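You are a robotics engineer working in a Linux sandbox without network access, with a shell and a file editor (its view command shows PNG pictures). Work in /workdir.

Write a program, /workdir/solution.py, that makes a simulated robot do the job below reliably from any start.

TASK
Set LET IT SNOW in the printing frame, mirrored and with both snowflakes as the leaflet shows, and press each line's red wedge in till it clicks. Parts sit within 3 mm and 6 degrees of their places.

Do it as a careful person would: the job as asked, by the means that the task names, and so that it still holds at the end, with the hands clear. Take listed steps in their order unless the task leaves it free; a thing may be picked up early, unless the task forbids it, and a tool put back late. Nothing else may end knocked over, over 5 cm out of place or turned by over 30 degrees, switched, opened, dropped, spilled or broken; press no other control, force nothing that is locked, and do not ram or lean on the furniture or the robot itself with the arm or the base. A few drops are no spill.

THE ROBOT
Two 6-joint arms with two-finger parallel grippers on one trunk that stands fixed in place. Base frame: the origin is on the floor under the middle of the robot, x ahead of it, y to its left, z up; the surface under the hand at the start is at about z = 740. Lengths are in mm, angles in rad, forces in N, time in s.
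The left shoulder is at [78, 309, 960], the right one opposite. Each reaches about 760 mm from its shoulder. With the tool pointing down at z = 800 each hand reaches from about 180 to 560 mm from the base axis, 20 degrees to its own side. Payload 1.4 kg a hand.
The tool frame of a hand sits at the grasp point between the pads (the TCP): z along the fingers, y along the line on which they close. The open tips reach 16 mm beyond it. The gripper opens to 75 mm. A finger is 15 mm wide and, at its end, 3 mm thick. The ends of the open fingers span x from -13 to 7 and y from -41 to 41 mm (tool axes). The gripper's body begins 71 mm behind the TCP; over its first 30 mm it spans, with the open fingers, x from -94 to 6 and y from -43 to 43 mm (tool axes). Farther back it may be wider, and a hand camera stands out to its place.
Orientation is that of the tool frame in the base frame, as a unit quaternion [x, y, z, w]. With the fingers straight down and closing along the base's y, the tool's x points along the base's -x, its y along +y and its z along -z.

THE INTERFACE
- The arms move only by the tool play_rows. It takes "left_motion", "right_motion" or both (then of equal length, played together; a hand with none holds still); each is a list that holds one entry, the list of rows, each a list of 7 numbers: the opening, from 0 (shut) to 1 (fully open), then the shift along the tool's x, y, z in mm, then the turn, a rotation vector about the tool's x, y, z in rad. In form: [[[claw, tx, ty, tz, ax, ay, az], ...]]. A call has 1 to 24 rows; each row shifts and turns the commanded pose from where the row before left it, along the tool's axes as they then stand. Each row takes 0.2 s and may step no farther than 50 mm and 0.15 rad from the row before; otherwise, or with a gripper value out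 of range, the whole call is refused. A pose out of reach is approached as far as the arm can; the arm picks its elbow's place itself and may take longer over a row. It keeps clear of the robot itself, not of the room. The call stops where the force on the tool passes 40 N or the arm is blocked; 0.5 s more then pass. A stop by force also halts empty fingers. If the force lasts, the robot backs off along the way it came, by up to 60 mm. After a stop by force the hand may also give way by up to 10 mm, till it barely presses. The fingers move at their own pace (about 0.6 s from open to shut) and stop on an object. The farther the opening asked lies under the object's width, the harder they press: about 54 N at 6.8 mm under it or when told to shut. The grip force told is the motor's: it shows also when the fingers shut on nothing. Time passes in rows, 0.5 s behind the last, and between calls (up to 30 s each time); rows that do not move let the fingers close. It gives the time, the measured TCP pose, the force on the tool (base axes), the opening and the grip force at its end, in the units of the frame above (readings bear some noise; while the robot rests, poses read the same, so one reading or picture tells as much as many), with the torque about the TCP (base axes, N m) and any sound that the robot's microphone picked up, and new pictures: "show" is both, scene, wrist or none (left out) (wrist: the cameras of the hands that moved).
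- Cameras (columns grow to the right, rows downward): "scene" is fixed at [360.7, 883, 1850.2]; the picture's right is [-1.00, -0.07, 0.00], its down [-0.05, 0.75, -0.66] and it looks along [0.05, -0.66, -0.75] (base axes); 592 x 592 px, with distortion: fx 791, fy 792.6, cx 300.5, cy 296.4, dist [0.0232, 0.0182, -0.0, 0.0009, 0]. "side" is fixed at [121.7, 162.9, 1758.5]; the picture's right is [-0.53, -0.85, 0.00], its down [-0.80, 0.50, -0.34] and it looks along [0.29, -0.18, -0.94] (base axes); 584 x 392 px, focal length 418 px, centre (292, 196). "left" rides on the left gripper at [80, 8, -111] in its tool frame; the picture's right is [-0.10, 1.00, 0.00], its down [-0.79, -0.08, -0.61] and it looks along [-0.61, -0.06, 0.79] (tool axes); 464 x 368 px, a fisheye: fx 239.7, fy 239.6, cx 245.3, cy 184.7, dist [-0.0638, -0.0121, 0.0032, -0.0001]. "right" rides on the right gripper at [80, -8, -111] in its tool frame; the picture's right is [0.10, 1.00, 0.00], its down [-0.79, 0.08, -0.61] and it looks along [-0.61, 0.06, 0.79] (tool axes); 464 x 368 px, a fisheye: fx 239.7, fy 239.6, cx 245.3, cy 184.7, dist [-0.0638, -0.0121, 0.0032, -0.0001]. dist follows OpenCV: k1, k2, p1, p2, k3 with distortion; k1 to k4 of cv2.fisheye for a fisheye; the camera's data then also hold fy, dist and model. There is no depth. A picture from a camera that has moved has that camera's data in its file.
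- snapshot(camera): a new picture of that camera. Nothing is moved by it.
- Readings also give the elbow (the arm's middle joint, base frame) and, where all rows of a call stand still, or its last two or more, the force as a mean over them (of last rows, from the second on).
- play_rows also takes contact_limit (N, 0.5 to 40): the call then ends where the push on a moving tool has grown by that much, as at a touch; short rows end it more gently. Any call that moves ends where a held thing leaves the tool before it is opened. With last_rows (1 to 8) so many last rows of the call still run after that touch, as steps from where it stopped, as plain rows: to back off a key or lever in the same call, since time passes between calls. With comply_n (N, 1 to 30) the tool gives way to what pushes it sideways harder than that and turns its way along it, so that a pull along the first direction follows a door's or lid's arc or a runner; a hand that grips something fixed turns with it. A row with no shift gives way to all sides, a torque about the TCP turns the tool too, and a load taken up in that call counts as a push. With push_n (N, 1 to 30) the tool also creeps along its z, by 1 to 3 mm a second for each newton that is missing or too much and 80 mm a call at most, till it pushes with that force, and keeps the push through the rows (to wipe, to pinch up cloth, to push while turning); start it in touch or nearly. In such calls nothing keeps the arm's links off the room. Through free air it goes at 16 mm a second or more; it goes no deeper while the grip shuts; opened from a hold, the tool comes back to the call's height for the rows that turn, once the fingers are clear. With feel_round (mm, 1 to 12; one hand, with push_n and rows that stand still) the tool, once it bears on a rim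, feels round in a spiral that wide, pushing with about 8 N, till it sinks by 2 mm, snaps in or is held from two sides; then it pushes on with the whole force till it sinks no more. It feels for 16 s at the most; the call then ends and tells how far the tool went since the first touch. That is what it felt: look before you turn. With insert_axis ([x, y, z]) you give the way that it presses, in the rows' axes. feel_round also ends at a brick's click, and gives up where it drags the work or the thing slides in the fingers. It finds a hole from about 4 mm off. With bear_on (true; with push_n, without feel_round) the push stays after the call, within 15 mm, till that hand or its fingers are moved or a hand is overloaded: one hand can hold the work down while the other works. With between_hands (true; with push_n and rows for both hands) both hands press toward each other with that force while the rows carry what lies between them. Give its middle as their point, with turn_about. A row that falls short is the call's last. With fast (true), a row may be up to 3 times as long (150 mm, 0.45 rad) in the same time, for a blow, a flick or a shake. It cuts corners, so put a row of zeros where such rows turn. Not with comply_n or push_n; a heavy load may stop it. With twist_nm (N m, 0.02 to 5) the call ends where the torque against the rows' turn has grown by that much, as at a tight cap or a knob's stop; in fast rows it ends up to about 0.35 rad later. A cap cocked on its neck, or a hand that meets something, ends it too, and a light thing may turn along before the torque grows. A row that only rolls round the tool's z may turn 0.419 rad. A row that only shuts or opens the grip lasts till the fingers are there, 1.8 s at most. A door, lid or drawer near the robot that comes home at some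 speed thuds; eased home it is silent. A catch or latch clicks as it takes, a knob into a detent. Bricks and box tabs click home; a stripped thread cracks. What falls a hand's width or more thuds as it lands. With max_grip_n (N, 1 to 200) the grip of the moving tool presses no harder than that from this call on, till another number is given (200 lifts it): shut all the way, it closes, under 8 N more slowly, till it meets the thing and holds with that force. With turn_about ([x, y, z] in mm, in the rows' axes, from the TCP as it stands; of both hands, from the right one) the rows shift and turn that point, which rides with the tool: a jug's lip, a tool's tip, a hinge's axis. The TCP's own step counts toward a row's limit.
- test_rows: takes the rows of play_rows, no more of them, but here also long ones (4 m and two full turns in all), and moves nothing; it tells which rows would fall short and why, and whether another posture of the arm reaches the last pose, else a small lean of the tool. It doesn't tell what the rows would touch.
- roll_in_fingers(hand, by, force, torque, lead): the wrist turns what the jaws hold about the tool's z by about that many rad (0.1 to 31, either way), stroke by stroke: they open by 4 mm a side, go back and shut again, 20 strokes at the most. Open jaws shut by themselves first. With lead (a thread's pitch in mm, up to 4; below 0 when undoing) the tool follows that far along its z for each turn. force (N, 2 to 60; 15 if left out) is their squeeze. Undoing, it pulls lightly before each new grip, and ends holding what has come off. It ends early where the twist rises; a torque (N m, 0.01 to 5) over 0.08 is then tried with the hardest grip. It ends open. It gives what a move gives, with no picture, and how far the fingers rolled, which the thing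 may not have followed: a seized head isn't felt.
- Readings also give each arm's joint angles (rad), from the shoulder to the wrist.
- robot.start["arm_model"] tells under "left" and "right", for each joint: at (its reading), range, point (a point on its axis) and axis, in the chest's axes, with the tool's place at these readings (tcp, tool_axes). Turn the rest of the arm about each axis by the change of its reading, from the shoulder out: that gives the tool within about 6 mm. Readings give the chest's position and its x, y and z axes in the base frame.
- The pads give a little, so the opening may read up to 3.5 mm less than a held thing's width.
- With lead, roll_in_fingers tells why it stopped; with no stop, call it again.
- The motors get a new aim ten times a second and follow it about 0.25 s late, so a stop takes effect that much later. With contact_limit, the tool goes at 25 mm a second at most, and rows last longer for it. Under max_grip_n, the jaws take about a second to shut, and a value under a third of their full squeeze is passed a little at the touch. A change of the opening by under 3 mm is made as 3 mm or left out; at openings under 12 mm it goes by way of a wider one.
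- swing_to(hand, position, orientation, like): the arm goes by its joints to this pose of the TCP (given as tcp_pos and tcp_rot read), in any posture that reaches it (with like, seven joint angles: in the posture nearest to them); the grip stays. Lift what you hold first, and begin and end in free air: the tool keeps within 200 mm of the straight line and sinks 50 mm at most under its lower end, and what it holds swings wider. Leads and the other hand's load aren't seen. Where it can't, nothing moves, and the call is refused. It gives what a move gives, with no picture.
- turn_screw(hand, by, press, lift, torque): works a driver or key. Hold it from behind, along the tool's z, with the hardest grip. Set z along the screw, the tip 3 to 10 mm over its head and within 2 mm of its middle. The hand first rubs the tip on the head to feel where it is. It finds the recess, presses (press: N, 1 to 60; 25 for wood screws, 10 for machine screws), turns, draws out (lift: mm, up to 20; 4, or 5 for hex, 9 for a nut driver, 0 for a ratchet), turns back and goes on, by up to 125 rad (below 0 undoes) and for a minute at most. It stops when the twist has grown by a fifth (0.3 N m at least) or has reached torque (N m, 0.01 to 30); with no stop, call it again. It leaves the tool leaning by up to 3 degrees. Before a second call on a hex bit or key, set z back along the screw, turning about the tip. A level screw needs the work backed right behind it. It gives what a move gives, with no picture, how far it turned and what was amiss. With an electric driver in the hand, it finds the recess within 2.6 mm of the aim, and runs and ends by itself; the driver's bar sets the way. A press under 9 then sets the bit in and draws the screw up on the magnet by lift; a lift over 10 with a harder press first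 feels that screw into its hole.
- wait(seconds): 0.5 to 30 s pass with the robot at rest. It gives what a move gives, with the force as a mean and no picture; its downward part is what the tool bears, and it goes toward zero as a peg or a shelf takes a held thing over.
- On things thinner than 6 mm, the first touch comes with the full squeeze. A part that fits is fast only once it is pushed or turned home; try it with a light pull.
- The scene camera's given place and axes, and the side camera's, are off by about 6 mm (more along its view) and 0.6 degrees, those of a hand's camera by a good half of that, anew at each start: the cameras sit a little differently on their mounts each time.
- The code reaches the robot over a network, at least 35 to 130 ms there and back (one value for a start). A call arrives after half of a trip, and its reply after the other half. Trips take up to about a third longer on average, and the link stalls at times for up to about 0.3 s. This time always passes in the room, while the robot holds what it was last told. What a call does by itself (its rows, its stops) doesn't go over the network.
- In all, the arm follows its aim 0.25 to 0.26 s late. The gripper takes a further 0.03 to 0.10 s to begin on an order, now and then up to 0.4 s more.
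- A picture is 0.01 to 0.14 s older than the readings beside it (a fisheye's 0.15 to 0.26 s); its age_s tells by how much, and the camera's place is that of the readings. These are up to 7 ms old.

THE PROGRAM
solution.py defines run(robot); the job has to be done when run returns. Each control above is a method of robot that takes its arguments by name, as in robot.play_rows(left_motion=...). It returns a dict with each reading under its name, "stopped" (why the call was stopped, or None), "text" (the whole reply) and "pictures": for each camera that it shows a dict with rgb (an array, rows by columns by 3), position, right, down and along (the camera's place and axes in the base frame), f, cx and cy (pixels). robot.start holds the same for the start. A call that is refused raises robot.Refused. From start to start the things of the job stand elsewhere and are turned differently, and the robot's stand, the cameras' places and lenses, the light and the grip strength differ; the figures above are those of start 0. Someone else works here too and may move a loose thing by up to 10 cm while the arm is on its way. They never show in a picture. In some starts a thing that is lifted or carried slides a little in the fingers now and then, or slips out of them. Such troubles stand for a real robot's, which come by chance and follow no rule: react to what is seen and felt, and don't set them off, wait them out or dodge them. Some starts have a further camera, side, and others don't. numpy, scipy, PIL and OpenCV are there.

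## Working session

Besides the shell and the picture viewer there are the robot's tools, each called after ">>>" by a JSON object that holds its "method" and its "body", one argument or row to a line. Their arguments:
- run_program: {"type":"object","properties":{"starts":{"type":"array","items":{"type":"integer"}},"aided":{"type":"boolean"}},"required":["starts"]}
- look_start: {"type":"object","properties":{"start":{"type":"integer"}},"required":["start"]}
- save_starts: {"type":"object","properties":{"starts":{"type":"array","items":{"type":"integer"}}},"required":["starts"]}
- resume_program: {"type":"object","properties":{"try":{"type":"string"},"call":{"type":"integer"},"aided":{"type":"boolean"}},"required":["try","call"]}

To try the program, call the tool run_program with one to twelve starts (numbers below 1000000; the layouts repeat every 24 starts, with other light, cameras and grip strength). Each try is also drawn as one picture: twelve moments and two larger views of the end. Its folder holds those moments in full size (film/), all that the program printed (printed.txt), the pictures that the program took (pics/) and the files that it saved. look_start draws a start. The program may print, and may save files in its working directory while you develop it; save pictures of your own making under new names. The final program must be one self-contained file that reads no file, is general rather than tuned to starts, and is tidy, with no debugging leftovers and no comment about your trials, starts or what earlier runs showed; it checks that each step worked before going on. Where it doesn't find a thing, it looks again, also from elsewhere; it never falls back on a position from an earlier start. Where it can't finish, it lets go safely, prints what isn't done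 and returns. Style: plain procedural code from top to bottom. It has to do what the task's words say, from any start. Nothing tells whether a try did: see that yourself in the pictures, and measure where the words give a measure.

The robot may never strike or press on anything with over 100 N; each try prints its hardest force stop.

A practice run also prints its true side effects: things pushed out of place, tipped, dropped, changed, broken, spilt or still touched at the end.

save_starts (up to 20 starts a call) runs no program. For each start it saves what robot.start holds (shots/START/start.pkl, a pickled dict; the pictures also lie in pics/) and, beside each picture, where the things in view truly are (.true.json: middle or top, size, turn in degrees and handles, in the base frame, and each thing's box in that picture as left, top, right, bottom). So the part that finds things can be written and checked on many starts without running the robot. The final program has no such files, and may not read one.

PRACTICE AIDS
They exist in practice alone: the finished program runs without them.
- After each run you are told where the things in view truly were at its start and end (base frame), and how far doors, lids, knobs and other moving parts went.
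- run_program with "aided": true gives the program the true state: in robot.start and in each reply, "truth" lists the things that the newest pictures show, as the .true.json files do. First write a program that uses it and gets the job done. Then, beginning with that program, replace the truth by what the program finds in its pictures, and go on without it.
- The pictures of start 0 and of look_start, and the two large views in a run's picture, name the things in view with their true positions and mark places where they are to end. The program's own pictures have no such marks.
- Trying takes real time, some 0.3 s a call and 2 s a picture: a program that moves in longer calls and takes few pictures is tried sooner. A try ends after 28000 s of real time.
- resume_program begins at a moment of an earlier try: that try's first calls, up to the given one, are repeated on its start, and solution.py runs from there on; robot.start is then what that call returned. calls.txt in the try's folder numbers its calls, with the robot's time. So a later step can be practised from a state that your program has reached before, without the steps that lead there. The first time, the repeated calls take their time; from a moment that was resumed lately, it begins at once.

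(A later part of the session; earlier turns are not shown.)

```bash
cd /workdir && ls && wc -l src/*.py && cat final.sh build.sh && cat src/f_job.py
```

```text
alt.py
body.py
build.sh
er.py
far.py
final.py
final.sh
fitj.py
held.py
held2.py
held3.pkl
held3.py
jl.py
kin.py
lay.py
lib0.py
lint.py
mont.py
ov.py
pics
plot.py
prof.py
replay.py
rp.py
runs
sb.sh
shots
sm.sh
solution.py
src
src_old1
src_old2
start0
summ.py
t1.py
t10.py
t11.py
t12.py
t13.py
t14.py
t15.py
t16.py
t17.py
t18.py
t19.py
t2.py
t3.py
t4.py
t5.py
t6.py
t7.py
t8.py
t9.py
tb.py
td.py
ti.py
ti2.py
ti3.py
ti4.py
tp.py
tr2.pkl
tr2.py
ts.py
ts2.py
ts3.py
tshelf.py
tshelf2.py
tshelf3.py
tshelf4.py
tv.py
tw.py
v
view.py
vis0.py
vis1.py
vis2.py
   165 src/a_geometry.py
   129 src/b2_search.py
   415 src/b_vision.py
   453 src/c_robot.py
   220 src/d_find.py
    37 src/dev.py
   217 src/e_plan.py
   397 src/f_job.py
    61 src/x_exp.py
    43 src/x_ins.py
     8 src/x_surv.py
    25 src/x_sys.py
  2170 total
cd /workdir && cat src/{a_geometry,b_vision,b2_search,c_robot,d_find,e_plan,f_job}.py | grep -v '^ *trace(' > final.py && python -c "import final" && ! grep -n "trace\|UNITS" final.py && awk 'length>120 {print NR": "$0}' final.py && wc -l final.py
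cd /workdir && cat src/a_geometry.py src/b_vision.py src/b2_search.py src/c_robot.py src/d_find.py src/e_plan.py src/f_job.py "$@" src/dev.py > solution.py && python -c "import solution"


# ---------------------------------------------------------------- the job

def rise(hand):
    """Goes straight up till the fingers, and a part in them, are clear of all that stands on the table."""
    glide(hand, raised(tool(hand), max(TABLE + 75 - tool(hand)[2, 3], 5)), 8)


def let_go(hand, opening):
    ARMS[hand]['held'] = None
    try:
        ease(hand)
    finally:
        set_fingers(hand, opening)
    rise(hand)


def pick(hand, name, G):
    """Takes a loose part with the grasp G. Tells whether it is held; one that isn't where it was is searched for."""
    arm, kind = ARMS[hand], THINGS[name]['kind']
    arm['claw'] = opening_for(kind, G) / 75
    swing(hand, raised(place_of(name) @ G, HOVER))
    pic = snap(hand)
    read = name_part(hand, pic, place_of(name)[:3, 3])
    if read not in (name, None):
        return False
    if not read and not see_part(hand, pic, name):
        return lose(name)
    glide(hand, raised(place_of(name) @ G, 20), 8)
    allowed = np.array([1.5, 2, 1.1, 2 * DEG, 2.5 * DEG, 2.5 * DEG])
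    for attempt in range(5):
        if not see_part(hand, snap(hand), name):
            rise(hand)
            return lose(name)
        off = miss(hand, place_of(name) @ G, (0, 0, 16))
        trace('pick off', off * UNITS)
        if (abs(off) < (1.2 + 0.2 * attempt) * allowed).all():
            break
        if attempt == 0:
            glide(hand, place_of(name) @ G, 4)
        settle(hand, place_of(name) @ G, allowed)
    square = pose(level_axes(G))
    held = inv(place_of(name) @ square) @ tool(hand)
    arm['grip'] = inv(square @ pose(ry(np.arctan2(held[2, 0], -held[0, 0])) @ DOWN, held[:3, 3] * [1, 0, 1]))
    set_fingers(hand, 0, max_grip_n=40)
    trace('width', arm['opening'], between(inv(G), arm['grip']) * UNITS)
    if abs(arm['opening'] + 1 - (opening_for(kind, G) - 19)) > 3:
        let_go(hand, opening_for(kind, G))
        return lose(name)
    arm['held'], THINGS[name]['where'] = name, 'held'
    rise(hand)
    return True


def set_down(hand, T):
    """Puts the held part down at a resting place, unless a look from above shows that something has changed."""
    arm, name = ARMS[hand], ARMS[hand]['held']
    kind, before = THINGS[name]['kind'], set(parts('loose'))
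    swing(hand, raised(T, HOVER) @ inv(arm['grip']))
    pic = snap(hand)
    see_held(hand, pic)
    take_stock(hand, pic, T[:3, 3], 70)
    if set(parts('loose')) - before:
        return
    goal, foot = T @ inv(arm['grip']), apply(arm['grip'], (0, 0, -height(kind)))
    glide(hand, raised(goal, 6))
    for push in (1.5, 3, 4.5):
        follow(hand, [bearing(hand, raised(goal, 6 - 6 * share), foot, [0, 0, -push * share])
                      for share in np.linspace(0 if push < 2 else 0.9, 1, 5)[1:]], False)
        trace('put', arm['force'], between(T, tool(hand) @ arm['grip']) * UNITS)
        if (tool(hand) @ arm['grip'])[2, 3] < T[2, 3] + 1.5:
            break
    note(name, kind, levelled(tool(hand) @ arm['grip'], T[2, 3]), (2, 0.05))
    let_go(hand, opening_for(kind, inv(arm['grip'])))
    if not see_part(hand, snap(hand), name):
        lose(name)


def insert(hand, line, seat, side):
    """Sets the held part in its seat: leans it, dips its low edge into the slot, sweeps that to the wall, rights
    the part and lowers it. Then slides it up to its neighbour, or presses the wedge till it clicks.
    Tells whether it went in; if not, it stays in the hand."""
    arm, name, clicks = ARMS[hand], ARMS[hand]['held'], STATE['clicks']
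    kind, edge = THINGS[name]['kind'], low_edge(seat, side)[:3, 3]
    over = overhang(kind, seat, inv(arm['grip'])) if set_parts(line) else -9
    first, last = free_end(line) - WIDTH[kind] / 2 - max(over, 0), WIDTH[kind] / 2 - SLOT_END[line]
    entry = max(first - 6, (first + last) / 2, last - 1) - seat[0, 3]

    def point():
        return apply(arm['grip'] @ inv(seat), edge)

    def goal(*stage):
        return place_of('frame') @ slot_pose(seat, side, *stage) @ inv(arm['grip'])

    def edge_now():
        """How far the low edge is along from its seat, across, and over the slot's floor."""
        off = apply(inv(place_of('frame')) @ tool(hand), point()) - edge
        trace('edge', off * [1, -side, 1] + [0, 0.3, 0], Rotation.from_matrix((inv(place_of('frame')) @ tool(hand) @ arm['grip'] @ inv(seat))[:3, :3]).as_rotvec() / DEG * [-side, 1, 1], 'F', place_of('frame')[:3, :3].T @ arm['force'] * [-1, -side, 1])
        return off

    def press(start, *legs):
        """Moves through stages of (along, gap, rise, lean) and a push (along, to the wall, down), in so many rows."""
        path = []
        for rows, *end in legs:
            for stage in np.linspace(start, end, rows + 1)[1:]:
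                push = place_of('frame')[:3, :3] @ (stage[4:] * [1, side, -1])
                path.append(bearing(hand, goal(*stage[:4]), point(), push))
            start = end
        follow(hand, path, False)
        return start

    def line_up():
        swing(hand, goal(entry, 4.5, HOVER + 10, LEAN))
        pic, was = snap(hand), place_of('frame')
        trace('insert', kind, 'over', round(over, 1), 'entry', round(entry, 1), 'tilt', round(np.arcsin(-arm['grip'][0, 2]) / DEG), angles(hand))
        see_held(hand, pic)
        if not find_plate(hand, pic, 'frame') or apart(was, place_of('frame')) > 20:
            return False
        glide(hand, goal(entry, 4.5, 28, LEAN), 8)
        if not see_plate(hand, snap(hand), 'frame'):
            return False
        glide(hand, goal(entry, 4.5, 15, LEAN), 4)
        allowed = np.array([1.1 if kind == '#' else 1.6, 1.5, 2, 1.5 * DEG, 2 * DEG, 0.7 * DEG])
        for attempt in range(4):
            settle(hand, goal(entry, 4.5, 15, LEAN), allowed, point())
            pic = snap(hand)
            see_held(hand, pic)
            if not see_plate(hand, pic, 'frame'):
                return False
            trace(edge_now())
            if (abs(miss(hand, goal(entry, 4.5, 15, LEAN), point())) < (1.3 + 0.2 * attempt) * allowed).all():
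                return True
        return False

    def lower():
        stage = press((entry, 4.5, 15, LEAN, 0, 0, 0), (5, entry, 4.5, 8, LEAN, 0, 0, 1.5))
        if edge_now()[2] > 10.2:
            return False
        press(stage, (5, entry, 0, 7.5, LEAN, 0, 3, 1.5), (7, entry, 0, 4.5, 2 * DEG, 0, 2, 2),
              (4, entry, 0, 0, 0, 0, 0.5, 3))
        return see_plate(hand, snap(hand), 'frame') and edge_now()[2] < (8 if kind == '#' else 3.5)

    try:
        down, stage = line_up() and lower(), (entry, 0, 0, 0, 0, 0.5, 3)
        if down and kind == '#':
            for push in (9, 14, 19, 25):
                if STATE['clicks'] == clicks:
                    stage = press(stage, (4, entry, 0, 0, 0, 0, 0, push))
                    trace(edge_now())
            press(stage, (3, entry, 0, 0, 0, 0, 0, 2))
        elif down:
            end = (0, 0.3, 1.5, 0, 2.5, 0, 0) if over < -0.5 else (-over - 2, 0.3, 1.5, 0, 0, 0, 0)
            press(stage, (2, entry, 0.3, 1.5, 0, 0, 0, 0), (5, *end))
    except InterruptedError:
        if kind != '#' or STATE['clicks'] == clicks:
            raise
    if not (STATE['clicks'] > clicks if kind == '#' else down):
        trace('RETRY')
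        ease(hand)
        rise(hand)
        return False
    packed, seat = seat[0, 3], shift(min(edge_now()[0], 0), 0, 0) @ seat
    end = seat[0, 3] + WIDTH[kind] / 2
    for other in sorted(set_parts(line), key=lambda n: THINGS[n]['seat'][0, 3]):
        half = WIDTH[THINGS[other]['kind']] / 2
        THINGS[other]['seat'][0, 3] = max(THINGS[other]['seat'][0, 3], end + half)
        end = THINGS[other]['seat'][0, 3] + half
    THINGS[name].update(where='set', seat=seat, packed=packed)
    let_go(hand, 42)
    loosen('frame', (0.3, 0.002))
    return True


def see_set(hand, pic, name):
    """Checks that a part stands in its slot, and measures how far along."""
    expected = part_view(hand, name)
    fit = track_part(hand, pic, name, expected, np.diag(np.array([3, 0.4, 0.4, DEG, DEG, DEG]) ** 2))
    if fit:
        seat = THINGS[name]['seat']
        seat[0, 3] = min(seat[0, 3] + seat[0, 0] * between(expected, fit[0])[0], THINGS[name]['packed'] + 0.5)
    return bool(fit)


def check_set(hand, name):
    """Looks whether the part that was just let go stands in its slot; if no view shows it there, it is searched for."""
    pic = snap(hand)
    if see_plate(hand, pic, 'frame') and see_set(hand, pic, name):
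        return
    for around in (0, 0.7, -0.7):
        hand, pic = look_at(place_of('frame')[:3, 3], around)
        if hand and find_plate(hand, pic, 'frame') and see_set(hand, pic, name):
            return
    trace('UNSEEN', name)
    lose(name)


def check_frame(hand, line):
    """Finds the frame again, and the parts that are set in a line."""
    for around in (0, 0.7, -0.7):
        _, pic = look_at(place_of('frame')[:3, 3], around, [hand])
        if pic and find_plate(hand, pic, 'frame'):
            for name in set_parts(line):
                see_set(hand, pic, name)
            return
    survey()


def drag(name, hand, G, path):
    """Pinches a wall of the frame or a tray, slides it over the table along the path, and looks where it is.
    The pose that a tray first came from is kept as its home."""
    arm, opening, planned = ARMS[hand], pinches(name)[1], place_of(name)
    if not look_over(name, [hand], 1) or apart(planned, place_of(name)) > 15:
        return
    goal = place_of(name) @ G
    if not can_go(hand, raised(goal, HOVER), goal, path[-1] @ G):
        return
    arm['claw'] = opening / 75
    swing(hand, raised(goal, HOVER))
    if not find_plate(hand, snap(hand), name) or apart(planned, place_of(name)) > 15:
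        return
    goal = place_of(name) @ G
    glide(hand, raised(goal, 14))
    settle(hand, raised(goal, 14), np.array([4, 2, 3, 2 * DEG, 3 * DEG, 2 * DEG]))
    try:
        follow(hand, [bearing(hand, raised(goal, 14 - 14 * share), (0, 0, 16), [0, 0, -4 * share ** 2])
                      for share in np.linspace(0, 1, 8)[1:]], False)
        trace('pinch', arm['force'], miss(hand, goal, (0, 0, 16)) * UNITS)
        ease(hand)
        set_fingers(hand, 0, max_grip_n=60)
        began, grip = place_of(name), inv(place_of(name)) @ tool(hand)
        if name != 'frame' and all(apart(home, began) > 270 for home in STATE['homes']):
            STATE['homes'].append(began)
        load = {part: inv(began) @ place_of(part) for part in cargo(name)}
        stages = [T for start, end in zip([began, *path], path) for T in line_to(start, end, 5)]
        follow(hand, [angles_for(hand, T @ grip) for T in stages], False)
        trace('dragged', arm['opening'], arm['force'], between(path[-1], tool(hand) @ inv(grip)) * UNITS)
        note(name, THINGS[name]['kind'], levelled(tool(hand) @ inv(grip), began[2, 3]), (8, 0.08))
        for part, T in load.items():
            note(part, THINGS[part]['kind'], place_of(name) @ T, (8, 0.08))
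    finally:
        let_go(hand, opening)
    look_over(name)


def bring_near(bearable):
    """Slides the frame or a tray whose hardship is over that to an easier place. Tells whether there was one."""
    steps = slide_steps(180, 20, range(-75, 76, 15))
    if any(arm['held'] for arm in ARMS.values()):
        return False
    for name in plates():
        now = hardship(name, place_of(name)[None])[0]
        trace('hardship', name, round(now, 1))
        if now > bearable:
            paths, free = slide_paths(name, steps, bare_table(look_out()))
            costs = hardship(name, paths[free, -1]) + np.linalg.norm(steps[free] / [60, 60, 0.5], axis=1)
            slide = best_slide(name, paths[free][costs < now - 4], costs[costs < now - 4])
            if slide:
                trace('===== slide', name, slide[0], between(place_of(name), slide[2][-1]) * UNITS, hardship(name, slide[2][-1:]))
                drag(name, *slide)
                return True
    return False


def put_back(home):
    """Slides the tray that came from this pose back to it. Tells whether it is there."""
    for _ in range(5):
        trays = [name for name in plates() if name != 'frame' and apart(place_of(name), home) < 270]
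        if not trays:
            survey()
            continue
        name = min(trays, key=lambda name: apart(place_of(name), home))
        way = np.r_[home[:2, 3] - place_of(name)[:2, 3], wrap(2 * (heading(home) - heading(place_of(name)))) / 2]
        trace('===== back', name, way)
        if np.hypot(*way[:2]) + 85 * abs(way[2]) < 32:
            return True
        offsets = slide_steps(20, 10, (-6, 0, 6))
        paths, free = slide_paths(name, way + offsets, bare_table(look_out()))
        slide = best_slide(name, paths[free], np.linalg.norm(offsets[free] / [5, 5, 0.06], axis=1))
        if slide:
            drag(name, *slide)
    return False


def recover():
    """After a stop: rises clear, and looks for the part if it has left the fingers."""
    hand = STATE['working']
    arm, stopped_at = ARMS[hand], tool(hand)[:3, 3]
    for _ in range(2):
        try:
            rise(hand)
        except InterruptedError:
            pass
        if arm['held'] and arm['opening'] < 7:
            THINGS[arm['held']]['where'], arm['held'] = 'gone', None
            return search(stopped_at)
        if not arm['lost']:
            return
        resync(hand)


def carefully(step, *arguments):
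    """Takes a step of the job, and recovers if the robot stops it. Gives what the step gives, or None if stopped."""
    for _ in range(3):
        try:
            return step(*arguments)
        except (InterruptedError, STATE['robot'].Refused):
            trace('STOP', sys.exc_info()[1])
            step, arguments = recover, ()


def fetch(kind, seat):
    """Picks up the loose part of a kind that is easiest to bring to a seat. Gives False if there is none to reach."""
    options = [(*best_pick(name, seat), name) for name in parts('loose') if THINGS[name]['kind'] == kind]
    cost, hand, G, name = min(options, key=lambda option: option[0], default=(np.inf, None, None, None))
    trace('===== pick', kind, name, hand, round(cost, 1))
    if cost == np.inf:
        return False
    take_turn(hand)
    goal = place_of(name) @ G
    if can_go(hand, raised(goal, HOVER), goal):
        ARMS[hand]['shunned'].append((goal, 3))
        if pick(hand, name, G):
            ARMS[hand]['shunned'].pop()


def deliver(hand, line, seat):
    """Brings the held part into its seat, or to where it can be taken in a better way. Gives False if it can't."""
    arm, name = ARMS[hand], ARMS[hand]['held']
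    cost, T, side = best_delivery(hand, seat)
    trace('--- deliver', round(cost, 1), side)
    if cost == np.inf:
        return False
    goal = (place_of('frame') @ T if side else T) @ inv(arm['grip'])
    if not can_go(hand, raised(goal, HOVER), goal):
        return None
    if not side:
        return set_down(hand, T)
    arm['shunned'].append((place_of('frame') @ slot_pose(T, side, 0, 4.5, 12, LEAN) @ inv(arm['grip']), 1.5))
    if not insert(hand, line, T, side):
        check_frame(hand, line)
    elif THINGS[name]['kind'] != '#':
        check_set(hand, name)


def set_part(line, place):
    """Brings a part of the right kind into a place of a line. Tells whether it is there."""
    kind, seat = LINES[line][place], seat_of(line, place)
    remedies = [(bring_near, 7), (survey,), (comb, kind)] * 2
    for arm in ARMS.values():
        arm['shunned'] = []
    for attempt in range(1, 60):
        if len(set_parts(line)) > place:
            return True
        if 'frame' not in plates():
            stuck = True
        elif ARMS[STATE['working']]['held']:
            stuck = carefully(deliver, STATE['working'], line, seat) is False
        else:
            stuck = carefully(fetch, kind, seat) is False
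        if stuck and not remedies:
            break
        if stuck:
            carefully(*remedies.pop(0))
        elif attempt % 4 == 0 and len(set_parts(line)) == place:
            carefully(bring_near, 10)
    return len(set_parts(line)) > place


def put_away(hand):
    """Puts the held part down at the free place that is easiest to reach, or else where it was taken."""
    arm = ARMS[hand]
    places = resting_places(arm['held'])[0] if 'frame' in plates() else np.zeros((0, 4, 4))
    costs = reach_costs(hand, places, inv(arm['grip'])[None])[:, 0]
    set_down(hand, places[costs.argmin()] if np.isfinite(costs).any() else place_of(arm['held']))


def run(robot):
    begin(robot)
    for _ in range(2):
        if carefully(survey):
            break
    trace(''.join(f"\nHAVE {n} {place_of(n)[:3, 3]} {int(heading(place_of(n)) / DEG)}" for n in plates() + parts('loose')))
    for _ in range(4):
        if carefully(bring_near, 13) is False:
            break
    for line, place in seats_to_fill():
        if not set_part(line, place):
            print(f'Not done: line {line + 1} from place {place + 1} on' + (', and line 2.' if line == 0 else '.'))
            break
    for _ in range(3):
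        if ARMS[STATE['working']]['held']:
            carefully(put_away, STATE['working'])
    for home in STATE['homes']:
        if not any(carefully(put_back, home) for _ in range(2)):
            print('Not done: a tray is not back in its place.')
    carefully(park, STATE['working'])
```

```bash
cd /workdir && cat src/c_robot.py
```

```text
# ---------------------------------------------------------------- what is known of the arms and the things

# An arm's true angles are its readings, plus a fixed offset, a part that wanders as it moves, backlash and sag.
OFFSET, WANDER, BACKLASH, SAG, STAND = slice(0, 6), slice(6, 12), slice(12, 18), slice(18, 24), slice(24, 27)
ARM_MEAN = np.r_[np.zeros(12), np.full(6, 0.002), np.zeros(9)]
ARM_SPREAD = np.r_[0.015, 0.015, 0.015, 0.03, 0.03, 0.04, np.full(6, 0.004), np.full(6, 0.002),
                   0, 0.004, 0.004, 0.01, 0.01, 0, 2, 2, 2]

# How far a command has to lead each joint to move it up or down against its friction, and the joints' stiffness.
LAG = {1: np.array([9, 22, 16, 25, 19, 18]) / 1000, -1: np.array([9, 34, 21, 25, 20, 19]) / 1000}
STIFFNESS = np.array([80, 80, 80, 10, 10, 10]) * 1000

# What a fit gets wrong of the frame's pose and of a tray's, whose rim's edges look much alike.
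PLATE_DOUBT = {'frame': (0.15, 0.1, 0.2, 0.1 * DEG, 0.1 * DEG, 0.05 * DEG),
               'tray': (3, 3, 4, 1.5 * DEG, 1.5 * DEG, DEG)}

# STATE holds the filter's mean and covariance. A thing's 'where' is 'loose', 'held', 'set' or 'gone'.
STATE = {}
ARMS = {}
THINGS = {}


def add_unknowns(mean, spread):
    n, m = len(STATE['mean']), len(mean)
    STATE['mean'] = np.r_[STATE['mean'], mean]
    STATE['cov'] = np.pad(STATE['cov'], (0, m)) + np.diag(np.r_[np.zeros(n), np.square(spread)])
    return np.arange(n, n + m)


def read_pose(reply, hand):
    return pose(Rotation.from_quat(reply[hand + '_tcp_rot']).as_matrix(), reply[hand + '_tcp_pos'])


def read_angles(reply, hand):
    """The motors' angles: the coarse joint readings, refined by the reading of the tool's pose."""
    j, s = np.round(np.array(reply[hand + '_joint angles']) / DEG, 1) * DEG, -SIDE[hand]
    q = np.array([s * j[0], j[1], j[3], j[4], s * (np.pi / 2 - j[5]), -s * j[6]])
    T, trust = forward(hand, q), 1 / np.array([0.15, 0.15, 0.15, 0.001, 0.001, 0.001])
    off = np.kron(np.eye(2), T[:3, :3]) @ between(T, read_pose(reply, hand)) * trust
    J = jacobian(hand, q) * trust[:, None]
    return q + np.linalg.solve(J.T @ J + np.eye(6) / 0.0005 ** 2, J.T @ off)


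def levers(hand, q):
    """How strongly the arm's weight turns each joint."""
    return -jacobian(hand, q, (-44, 0, -130))[2] / 100 - [0, 4, 2.5, 0, 0, 0]


def begin(robot):
    STATE.update(robot=robot, mean=np.zeros(0), cov=np.zeros((0, 0)), clicks=0, working=None, homes=[])
    THINGS.clear()
    for hand in SIDE:
        T = read_pose(robot.start, hand)
        ARMS[hand] = {'index': add_unknowns(ARM_MEAN, ARM_SPREAD), 'aim': T, 'read': inverse(hand, T),
                      'play': np.zeros(6), 'claw': 1.0, 'lost': False, 'held': None, 'shunned': [], 'blur': 0.9,
                      'mount': inv(T) @ camera_pose(robot.start['pictures'][hand]),
                      'lag': {way: LAG[way].copy() for way in LAG}}
    take_readings(robot.start)


def take_readings(reply):
    """Enters the arms' readings. The more an arm has moved, the less is known of how its angles have wandered."""
    for hand, arm in ARMS.items():
        read = read_angles(reply, hand)
        moved = read - arm['read']
        arm.update(read=read, play=np.clip(arm['play'] + moved / 0.006, -1, 1), levers=levers(hand, read),
                   opening=reply[hand + '_width'], force=np.array(reply[hand + '_force']))
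        keep = np.exp(-0.01 - 2 * abs(moved) - np.linalg.norm(moved))
        i = arm['index'][WANDER]
        STATE['mean'][i] *= keep
        STATE['cov'][i] *= keep[:, None]
        STATE['cov'][:, i] *= keep
        STATE['cov'][i, i] += ARM_SPREAD[WANDER] ** 2 * (1 - keep ** 2)


def angles(hand, mean=None):
    """The arm's true angles, as far as they are known."""
    arm = ARMS[hand]
    x = (STATE['mean'] if mean is None else mean)[arm['index']]
    return arm['read'] + x[OFFSET] + x[WANDER] - x[BACKLASH] * arm['play'] + x[SAG] * arm['levers']


def tool(hand, mean=None):
    """The tool's true pose, as far as it is known."""
    mean = STATE['mean'] if mean is None else mean
    return shift(*mean[ARMS[hand]['index'][STAND]]) @ forward(hand, angles(hand, mean))


def angles_for(hand, T):
    return inverse(hand, shift(*-STATE['mean'][ARMS[hand]['index'][STAND]]) @ T)


def readings_for(hand, q, slack):
    """What the arm will read at these true angles, with its backlash taken up that way."""
    x = STATE['mean'][ARMS[hand]['index']]
    keep = np.exp(-np.linalg.norm(q - angles(hand)))
    return q - x[OFFSET] - x[WANDER] * keep + x[BACKLASH] * slack - x[SAG] * levers(hand, q)


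def note(name, kind, T, spread):
    """Enters a thing that rests level at the pose T, forgetting where it was before."""
    if name not in THINGS:
        THINGS[name] = {'index': add_unknowns(np.zeros(3), np.zeros(3))}
    THINGS[name].update(kind=kind, z=T[2, 3], where='loose')
    i = THINGS[name]['index']
    STATE['mean'][i] = T[0, 3], T[1, 3], heading(T)
    STATE['cov'][i] = STATE['cov'][:, i] = 0
    loosen(name, spread)


def loosen(name, spread):
    i = THINGS[name]['index']
    STATE['cov'][i, i] += np.array([spread[0], spread[0], spread[1]]) ** 2


def place_of(name, mean=None):
    thing = THINGS[name]
    if thing['where'] == 'set':
        return place_of('frame', mean) @ thing['seat']
    x, y, turn = (STATE['mean'] if mean is None else mean)[thing['index']]
    return pose(rz(turn), (x, y, thing['z']))


def plates():
    """The frame and the trays, as far as they are found."""
    return [name for name, thing in THINGS.items() if thing['kind'] not in WIDTH and thing['where'] == 'loose']


def parts(*wheres):
    return [name for name, thing in THINGS.items() if thing['kind'] in WIDTH and thing['where'] in wheres]


def part_doubt(T):
    """The covariance of what a fit gets wrong of a part at T in the camera's axes, mostly along the line of sight."""
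    sight = T[:3, :3].T @ T[:3, 3] / np.linalg.norm(T[:3, 3])
    doubt = np.diag(np.array([0.2, 0.2, 0.2, 2 * DEG, 2 * DEG, 0.4 * DEG]) ** 2)
    doubt[:3, :3] += np.outer(sight, sight) * (np.linalg.norm(T[:3, 3]) / 100) ** 4
    return doubt


def expect(hand, name):
    """A thing's expected pose in the camera's axes, how that depends on the unknowns, and its covariance."""
    def view(mean):
        return inv(tool(hand, mean) @ ARMS[hand]['mount']) @ place_of(name, mean)

    T, J = view(STATE['mean']), np.zeros((6, len(STATE['mean'])))
    for i in np.r_[ARMS[hand]['index'], THINGS[name]['index']]:
        mean = STATE['mean'].copy()
        mean[i] += 1e-5
        J[:, i] = between(T, view(mean)) / 1e-5
    kind = THINGS[name]['kind']
    doubt = part_doubt(T) if kind in WIDTH else np.diag(np.square(PLATE_DOUBT[kind]))
    return T, J, J @ STATE['cov'] @ J.T + doubt


def learn(expected, J, spread, found, info):
    """Updates the unknowns with a pose that was fitted under the expectation, and that fit's information."""
    gain = STATE['cov'] @ J.T @ np.linalg.inv(spread)
    STATE['mean'] += gain @ between(expected, found)
    cov = STATE['cov'] - gain @ (spread - np.linalg.inv(info + np.linalg.inv(spread))) @ gain.T
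    STATE['cov'] = (cov + cov.T) / 2


def surprise(expected, spread, found):
    step = between(expected, found)
    return step @ np.linalg.solve(spread, step)


# ---------------------------------------------------------------- moving

def ask(control, **arguments):
    """Calls one of the robot's controls, and counts the clicks that it has heard."""
    reply = getattr(STATE['robot'], control)(**arguments)
    STATE['clicks'] += any(sound in reply['text'].partition('heard:')[2] for sound in ('click', 'snap'))
    return reply


def rows_through(arm, commands, longest):
    """The rows that lead through these commanded poses, none more than so many times a row's limit."""
    aim, rows = arm['aim'], []
    for goal in commands:
        step = between(aim, goal)
        size = max(np.linalg.norm(step[:3]) / 49, np.linalg.norm(step[3:]) / 0.148) / longest
        for left in range(int(size) + 1, 0, -1):
            step = between(aim, goal) / left
            aim = aim @ twist(step)
            rows.append([float(v) for v in (arm['claw'], *step)])
    return rows


def play(hand, commands, **options):
    """Sends the arm through these commanded angles. Raises InterruptedError if the robot stops short of them."""
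    arm = ARMS[hand]
    goals = [forward(hand, np.clip(q, LOW_STOP, HIGH_STOP)) for q in commands]
    rows = rows_through(arm, goals, 1)
    for first in range(0, len(rows), 24):
        reply = ask('play_rows', **{hand + '_motion': [rows[first:first + 24]]}, **options)
        take_readings(reply)
        if reply['stopped'] or 'out of reach' in reply['text']:
            arm.update(aim=read_pose(reply, hand), lost=True)
            raise InterruptedError(reply['stopped'] or 'out of reach')
    arm['aim'] = goals[-1]
    if arm['held'] and arm['opening'] < 7:
        raise InterruptedError('the fingers are empty')


def lag(arm, way):
    """How far each command has to lead its joint to move it that way; for no way, the middle of the dead band."""
    up, down = arm['lag'][1], arm['lag'][-1]
    return np.where(way > 0, up, np.where(way < 0, -down, (up - down) / 2))


def follow(hand, path, free=True):
    """Moves through a list of true angles, one to a row, with each command leading its joint by its friction."""
    arm = ARMS[hand]
    here, slack, commands = angles(hand), arm['play'], []
    steps = np.diff([here] + list(path), axis=0)
    began = arm['read']
    for q, step in zip(path, steps):
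        way = np.sign(step) * (abs(step) > 0.0003)
        slack = np.where(way, way, slack)
        goal = readings_for(hand, q, slack)
        commands.append(goal + lag(arm, way))
    play(hand, commands + [commands[-1], goal + lag(arm, 0 * way)])
    for j in np.flatnonzero((way * (arm['read'] - began) > 0.015) & (abs(steps[-1]) < 0.05) & free):
        arm['lag'][way[j]][j] += np.clip(0.4 * way[j] * (goal - arm['read'])[j], -0.003, 0.003)


def line_to(start, goal, pace):
    """Poses along the straight line to goal, pace mm apart."""
    step = between(start, goal)
    n = int(max(np.linalg.norm(step[:3]) / pace, np.linalg.norm(step[3:]) / 0.012 / pace)) + 1
    return [start @ twist(step * (i + 1) / n) for i in range(n)]


def glide(hand, goal, pace=6):
    follow(hand, [angles_for(hand, T) for T in line_to(tool(hand), goal, pace)])


def swing_path(hand, start, goal):
    """Angles that carry the tool over a low arc to goal, with the wrist taking the way round that it can."""
    a, b, way = angles_for(hand, start), angles_for(hand, goal), goal[:3, 3] - start[:3, 3]
    n = int(max(np.linalg.norm(way) / 35, abs(b - a).sum() / 0.16)) + 2
    path = []
    for share in np.sin(np.arange(1, n + 1) / n * np.pi / 2):
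        place = start[:3, 3] + way * share + [0, 0, min(n - 2, 12) * np.sin(share * np.pi)]
        path.append(angles_for(hand, pose(forward(hand, a + (b - a) * share)[:3, :3], place)))
    return path


def swing(hand, goal):
    if ARMS[hand]['lost']:
        resync(hand)
    follow(hand, swing_path(hand, tool(hand), goal))
    if ARMS[hand]['lost']:
        resync(hand)
        glide(hand, goal)


def can_go(hand, *goals):
    """Asks the robot whether the arm can swing through these poses without meeting its limits or the robot's body."""
    commands = []
    for start, goal in zip((tool(hand),) + goals, goals):
        path = swing_path(hand, start, goal)
        commands += [forward(hand, readings_for(hand, q, 0)) for q in path[::-(len(path) // 4 + 2)][::-1]]
    inward = (shoulder(hand) - goals[-1][:3, 3]) * [1, 1, 0]
    commands.append(shift(*inward * 15 / np.linalg.norm(inward)) @ commands[-1])
    reply = ask('test_rows', **{hand + '_motion': [rows_through(ARMS[hand], commands, 20)]})
    if any('fall short' in key for key in reply):
        ARMS[hand]['shunned'].append((goals[-1], np.inf))
        return False
    return True


def strain(hand, T):
    """How hard a tool pose, or each of an array, is for an arm: 0 if it is easy, infinite if it is out of range."""
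    q = angles_for(hand, T) - STATE['mean'][ARMS[hand]['index'][OFFSET]]
    room = np.minimum(q - LOW_STOP, HIGH_STOP - q)[..., [0, 1, 3, 4, 5]].min(-1)
    camera, clearance = T[..., :3, :] @ np.r_[CAMERA, 1], shelf_room(T)
    shortfalls = ((1.15 - q[..., 2]) / 0.3, (0.35 - room) / 0.15, (q[..., 2] - 2.5) / 0.2, (200 - camera[..., 0]) / 30,
                  (35 - clearance) / 8, -(T[..., 1, 3] * SIDE[hand] + 100) / 100)
    possible = (q[..., 2] > 0.55) & (room > 0.06) & (clearance > 13)
    cost = np.where(possible, sum(np.maximum(s, 0) ** 2 for s in shortfalls), np.inf)
    for failed, penalty in ARMS[hand]['shunned']:
        cost += np.where(np.linalg.norm((T - failed)[..., :3, :] * [100, 100, 100, 1], axis=(-2, -1)) < 22, penalty, 0)
    return cost


def miss(hand, goal, point):
    """How far a point of the tool and the tool's turn are from the goal, in the goal's own level axes."""
    now, level = tool(hand), level_axes(goal)
    turn = Rotation.from_matrix(goal[:3, :3] @ now[:3, :3].T).as_rotvec()
    return np.r_[level.T @ (apply(goal, point) - apply(now, point)), level.T @ turn]


def level_axes(T):
    """Axes with z up and y along the line on which the fingers close."""
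    return rz(np.arctan2(-T[0, 1], T[1, 1]))


def settle(hand, goal, allowed, point=(0, 0, 16)):
    """Nudges single joints past their friction till the tool is as near the goal as allowed."""
    arm, axes = ARMS[hand], np.kron(np.eye(2), level_axes(goal).T)
    extra = np.zeros(6)
    for _ in range(10):
        off = miss(hand, goal, point) / allowed
        if abs(off).max() < 1 or np.linalg.norm(arm['force']) > 4:
            break
        J = axes @ jacobian(hand, angles(hand), point) / allowed[:, None]
        scatter = ((J * [0.0018, 0.003, 0.003, 0.002, 0.0015, 0.002]) ** 2).sum(0)
        options = []
        for chosen in np.unpackbits(np.arange(1, 64, dtype=np.uint8)[:, None], axis=1)[:, 2:]:
            A = J * chosen
            step = np.linalg.solve(A.T @ A + 300 * np.eye(6), A.T @ off)
            options.append((((off - A @ step) ** 2).sum() + 300 * step @ step + scatter @ chosen, step))
        cost, step = min(options, key=lambda option: option[0])
        if cost > off @ off:
            break
        way, began = np.sign(step) * (abs(step) > 1e-6), arm['read']
        pulse = began + lag(arm, way) + step + way * extra
        play(hand, [pulse, pulse, began + step + lag(arm, 0 * way)])
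        short = way * (step - arm['read'] + began)
        extra += np.where(short > 0.7 * abs(step), 0.003, np.clip(0.5 * short, -0.004, 0.004))
    return abs(miss(hand, goal, point) / allowed).max() < 1


def bearing(hand, T, point, force):
    """The angles to ask for so that the tool, held up at T, presses on a point of it with that force."""
    q = angles_for(hand, T)
    return q + jacobian(hand, q, point)[:3].T @ force / STIFFNESS


def ease(hand):
    """Takes the push off the tool and leaves it where it is."""
    arm = ARMS[hand]
    play(hand, [arm['read'] + lag(arm, np.zeros(6))] * 2)


def set_fingers(hand, opening, **options):
    arm = ARMS[hand]
    arm['claw'] = opening / 75
    play(hand, [inverse(hand, arm['aim'])] * 2, **options)


def resync(hand):
    """After a stop the commanded pose is uncertain; a swing to the present pose, in free air, fixes it again."""
    T = forward(hand, ARMS[hand]['read'])
    try:
        take_readings(ask('swing_to', hand=hand, position=T[:3, 3].tolist(),
                          orientation=Rotation.from_matrix(T[:3, :3]).as_quat().tolist()))
        ARMS[hand].update(aim=T, lost=False)
    except STATE['robot'].Refused:
        pass


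def park(hand):
    swing(hand, pose(rz(0.3 * SIDE[hand]) @ DOWN, (300, 390 * SIDE[hand], 900)))


def take_turn(hand):
    """Parks the other arm, so that this one has the table to itself."""
    if STATE['working'] not in (None, hand):
        park(STATE['working'])
    STATE['working'] = hand


# ---------------------------------------------------------------- looking

def snap(camera):
    return ask('snapshot', camera=camera)['pictures'][camera]


def part_view(hand, name):
    """A part's pose in the camera's axes."""
    arm = ARMS[hand]
    if arm['held'] == name:
        return inv(arm['mount']) @ arm['grip']
    return inv(tool(hand) @ arm['mount']) @ place_of(name)


def shown_height(name):
    return height(THINGS[name]['kind']) - SLOT_DEPTH * (THINGS[name]['where'] == 'set')


def unhidden(hand, pic, name):
    """The pixels in which neither the fingers nor other parts get in the way of this thing."""
    arm = ARMS[hand]
    clear = clear_view(pic, inv(arm['mount']), arm['opening'])
    others = np.ones_like(clear)
    views = {n: part_view(hand, n) for n in parts('loose', 'set') + [arm['held']] if n}
    for n in sorted(views, key=lambda n: -np.linalg.norm(views[n][:3, 3])):
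        corners = apply(views[n], part_corners(THINGS[n]['kind'], shown_height(n)))
        if corners[:, 2].min() > 20:
            hull = cv2.convexHull(np.int32(project(pic, corners) * 8))
            cv2.fillConvexPoly(others, hull, int(n == name), shift=3)
            if n != name:
                cv2.polylines(others, [hull], True, 0, 3, shift=3)
    return clear & others


def see_plate(hand, pic, name, start=None):
    """Fits the frame or a tray near where it is expected, and learns from that. Tells whether it is there."""
    expected, J, spread = expect(hand, name)
    fit = fit_plate(pic, unhidden(hand, pic, name), THINGS[name]['kind'], expected, spread, start)
    trace('plate', name, fit and (round(fit[2], 2), round(surprise(expected, spread, fit[0]), 1), between(expected, fit[0]) * UNITS))
    if fit is None or fit[2] < 0.52 or surprise(expected, spread, fit[0]) > 60:
        return False
    learn(expected, J, spread, *fit[:2])
    return True


def track_part(hand, pic, name, expected, spread):
    """Fits a part where it is expected, and where it looks most alike within the spread. Gives the likelier fit."""
    kind, clear, tall = THINGS[name]['kind'], unhidden(hand, pic, name), shown_height(name)
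    reach = np.clip(3 * np.sqrt(spread[:3, :3].diagonal().max()) * pic['f'] / np.linalg.norm(expected[:3, 3]), 4, 30)
    alike, fits = slide_part(pic, clear, kind, expected, tall, int(reach))[0], []
    far = np.linalg.norm(project(pic, alike[:3, 3]) - project(pic, expected[:3, 3])) > 2.5
    for start in (alike, expected)[:1 + far]:
        fit = fit_part(pic, clear, kind, expected, spread, ARMS[hand]['blur'], start, tall)
        likeness = fit and slide_part(pic, clear, kind, fit[0], tall, 2)[1]
        trace('part', name, fit and (round(likeness, 2), round(fit[2], 2), round(surprise(expected, spread, fit[0]), 1), between(expected, fit[0]) * UNITS))
        if fit and fit[2] < 0.25 and likeness > 0.4 and surprise(expected, spread, fit[0]) < 50:
            fits.append(fit)
    return min(fits, key=lambda fit: fit[2] * (30 + surprise(expected, spread, fit[0])), default=None)


def see_part(hand, pic, name):
    """Fits a loose part near where it is expected, and learns from that. Tells whether it is there."""
    expected, J, spread = expect(hand, name)
    fit = track_part(hand, pic, name, expected, spread)
    if fit:
        learn(expected, J, spread, *fit[:2])
    return bool(fit)


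def see_held(hand, pic):
    """Measures how far the part has slid down in the fingers, by its shift across the line of sight."""
    arm, name = ARMS[hand], ARMS[hand]['held']
    expected = part_view(hand, name)
    axes = np.kron(np.eye(2), arm['grip'][:3, :3].T)
    spread = axes @ np.diag(np.array([2, 0.5, 3, 0.5 * DEG, 3 * DEG, 0.5 * DEG]) ** 2) @ axes.T
    fit = fit_part(pic, unhidden(hand, pic, name), THINGS[name]['kind'], expected, spread, arm['blur'])
    if fit is None or fit[2] > 0.17:
        fit = track_part(hand, pic, name, expected, spread)
    if fit and fit[2] < 0.1:
        was, lower = project(pic, apply(expected, [(0, 0, -8), (0, 0, -9)]))
        down = np.linalg.norm(lower - was)
        moved = (project(pic, apply(fit[0], (0, 0, -8))) - was) @ (lower - was) / down
        trace('held', name, round(fit[2], 2), round(moved, 1))
        if 1.4 < moved < 9 * down:
            trace('SLID', round(moved / down, 1))
            arm['grip'] = arm['grip'] @ shift(0, 0, -moved / down)
    trace('held unseen', name) if not (fit and fit[2] < 0.1) else None
```

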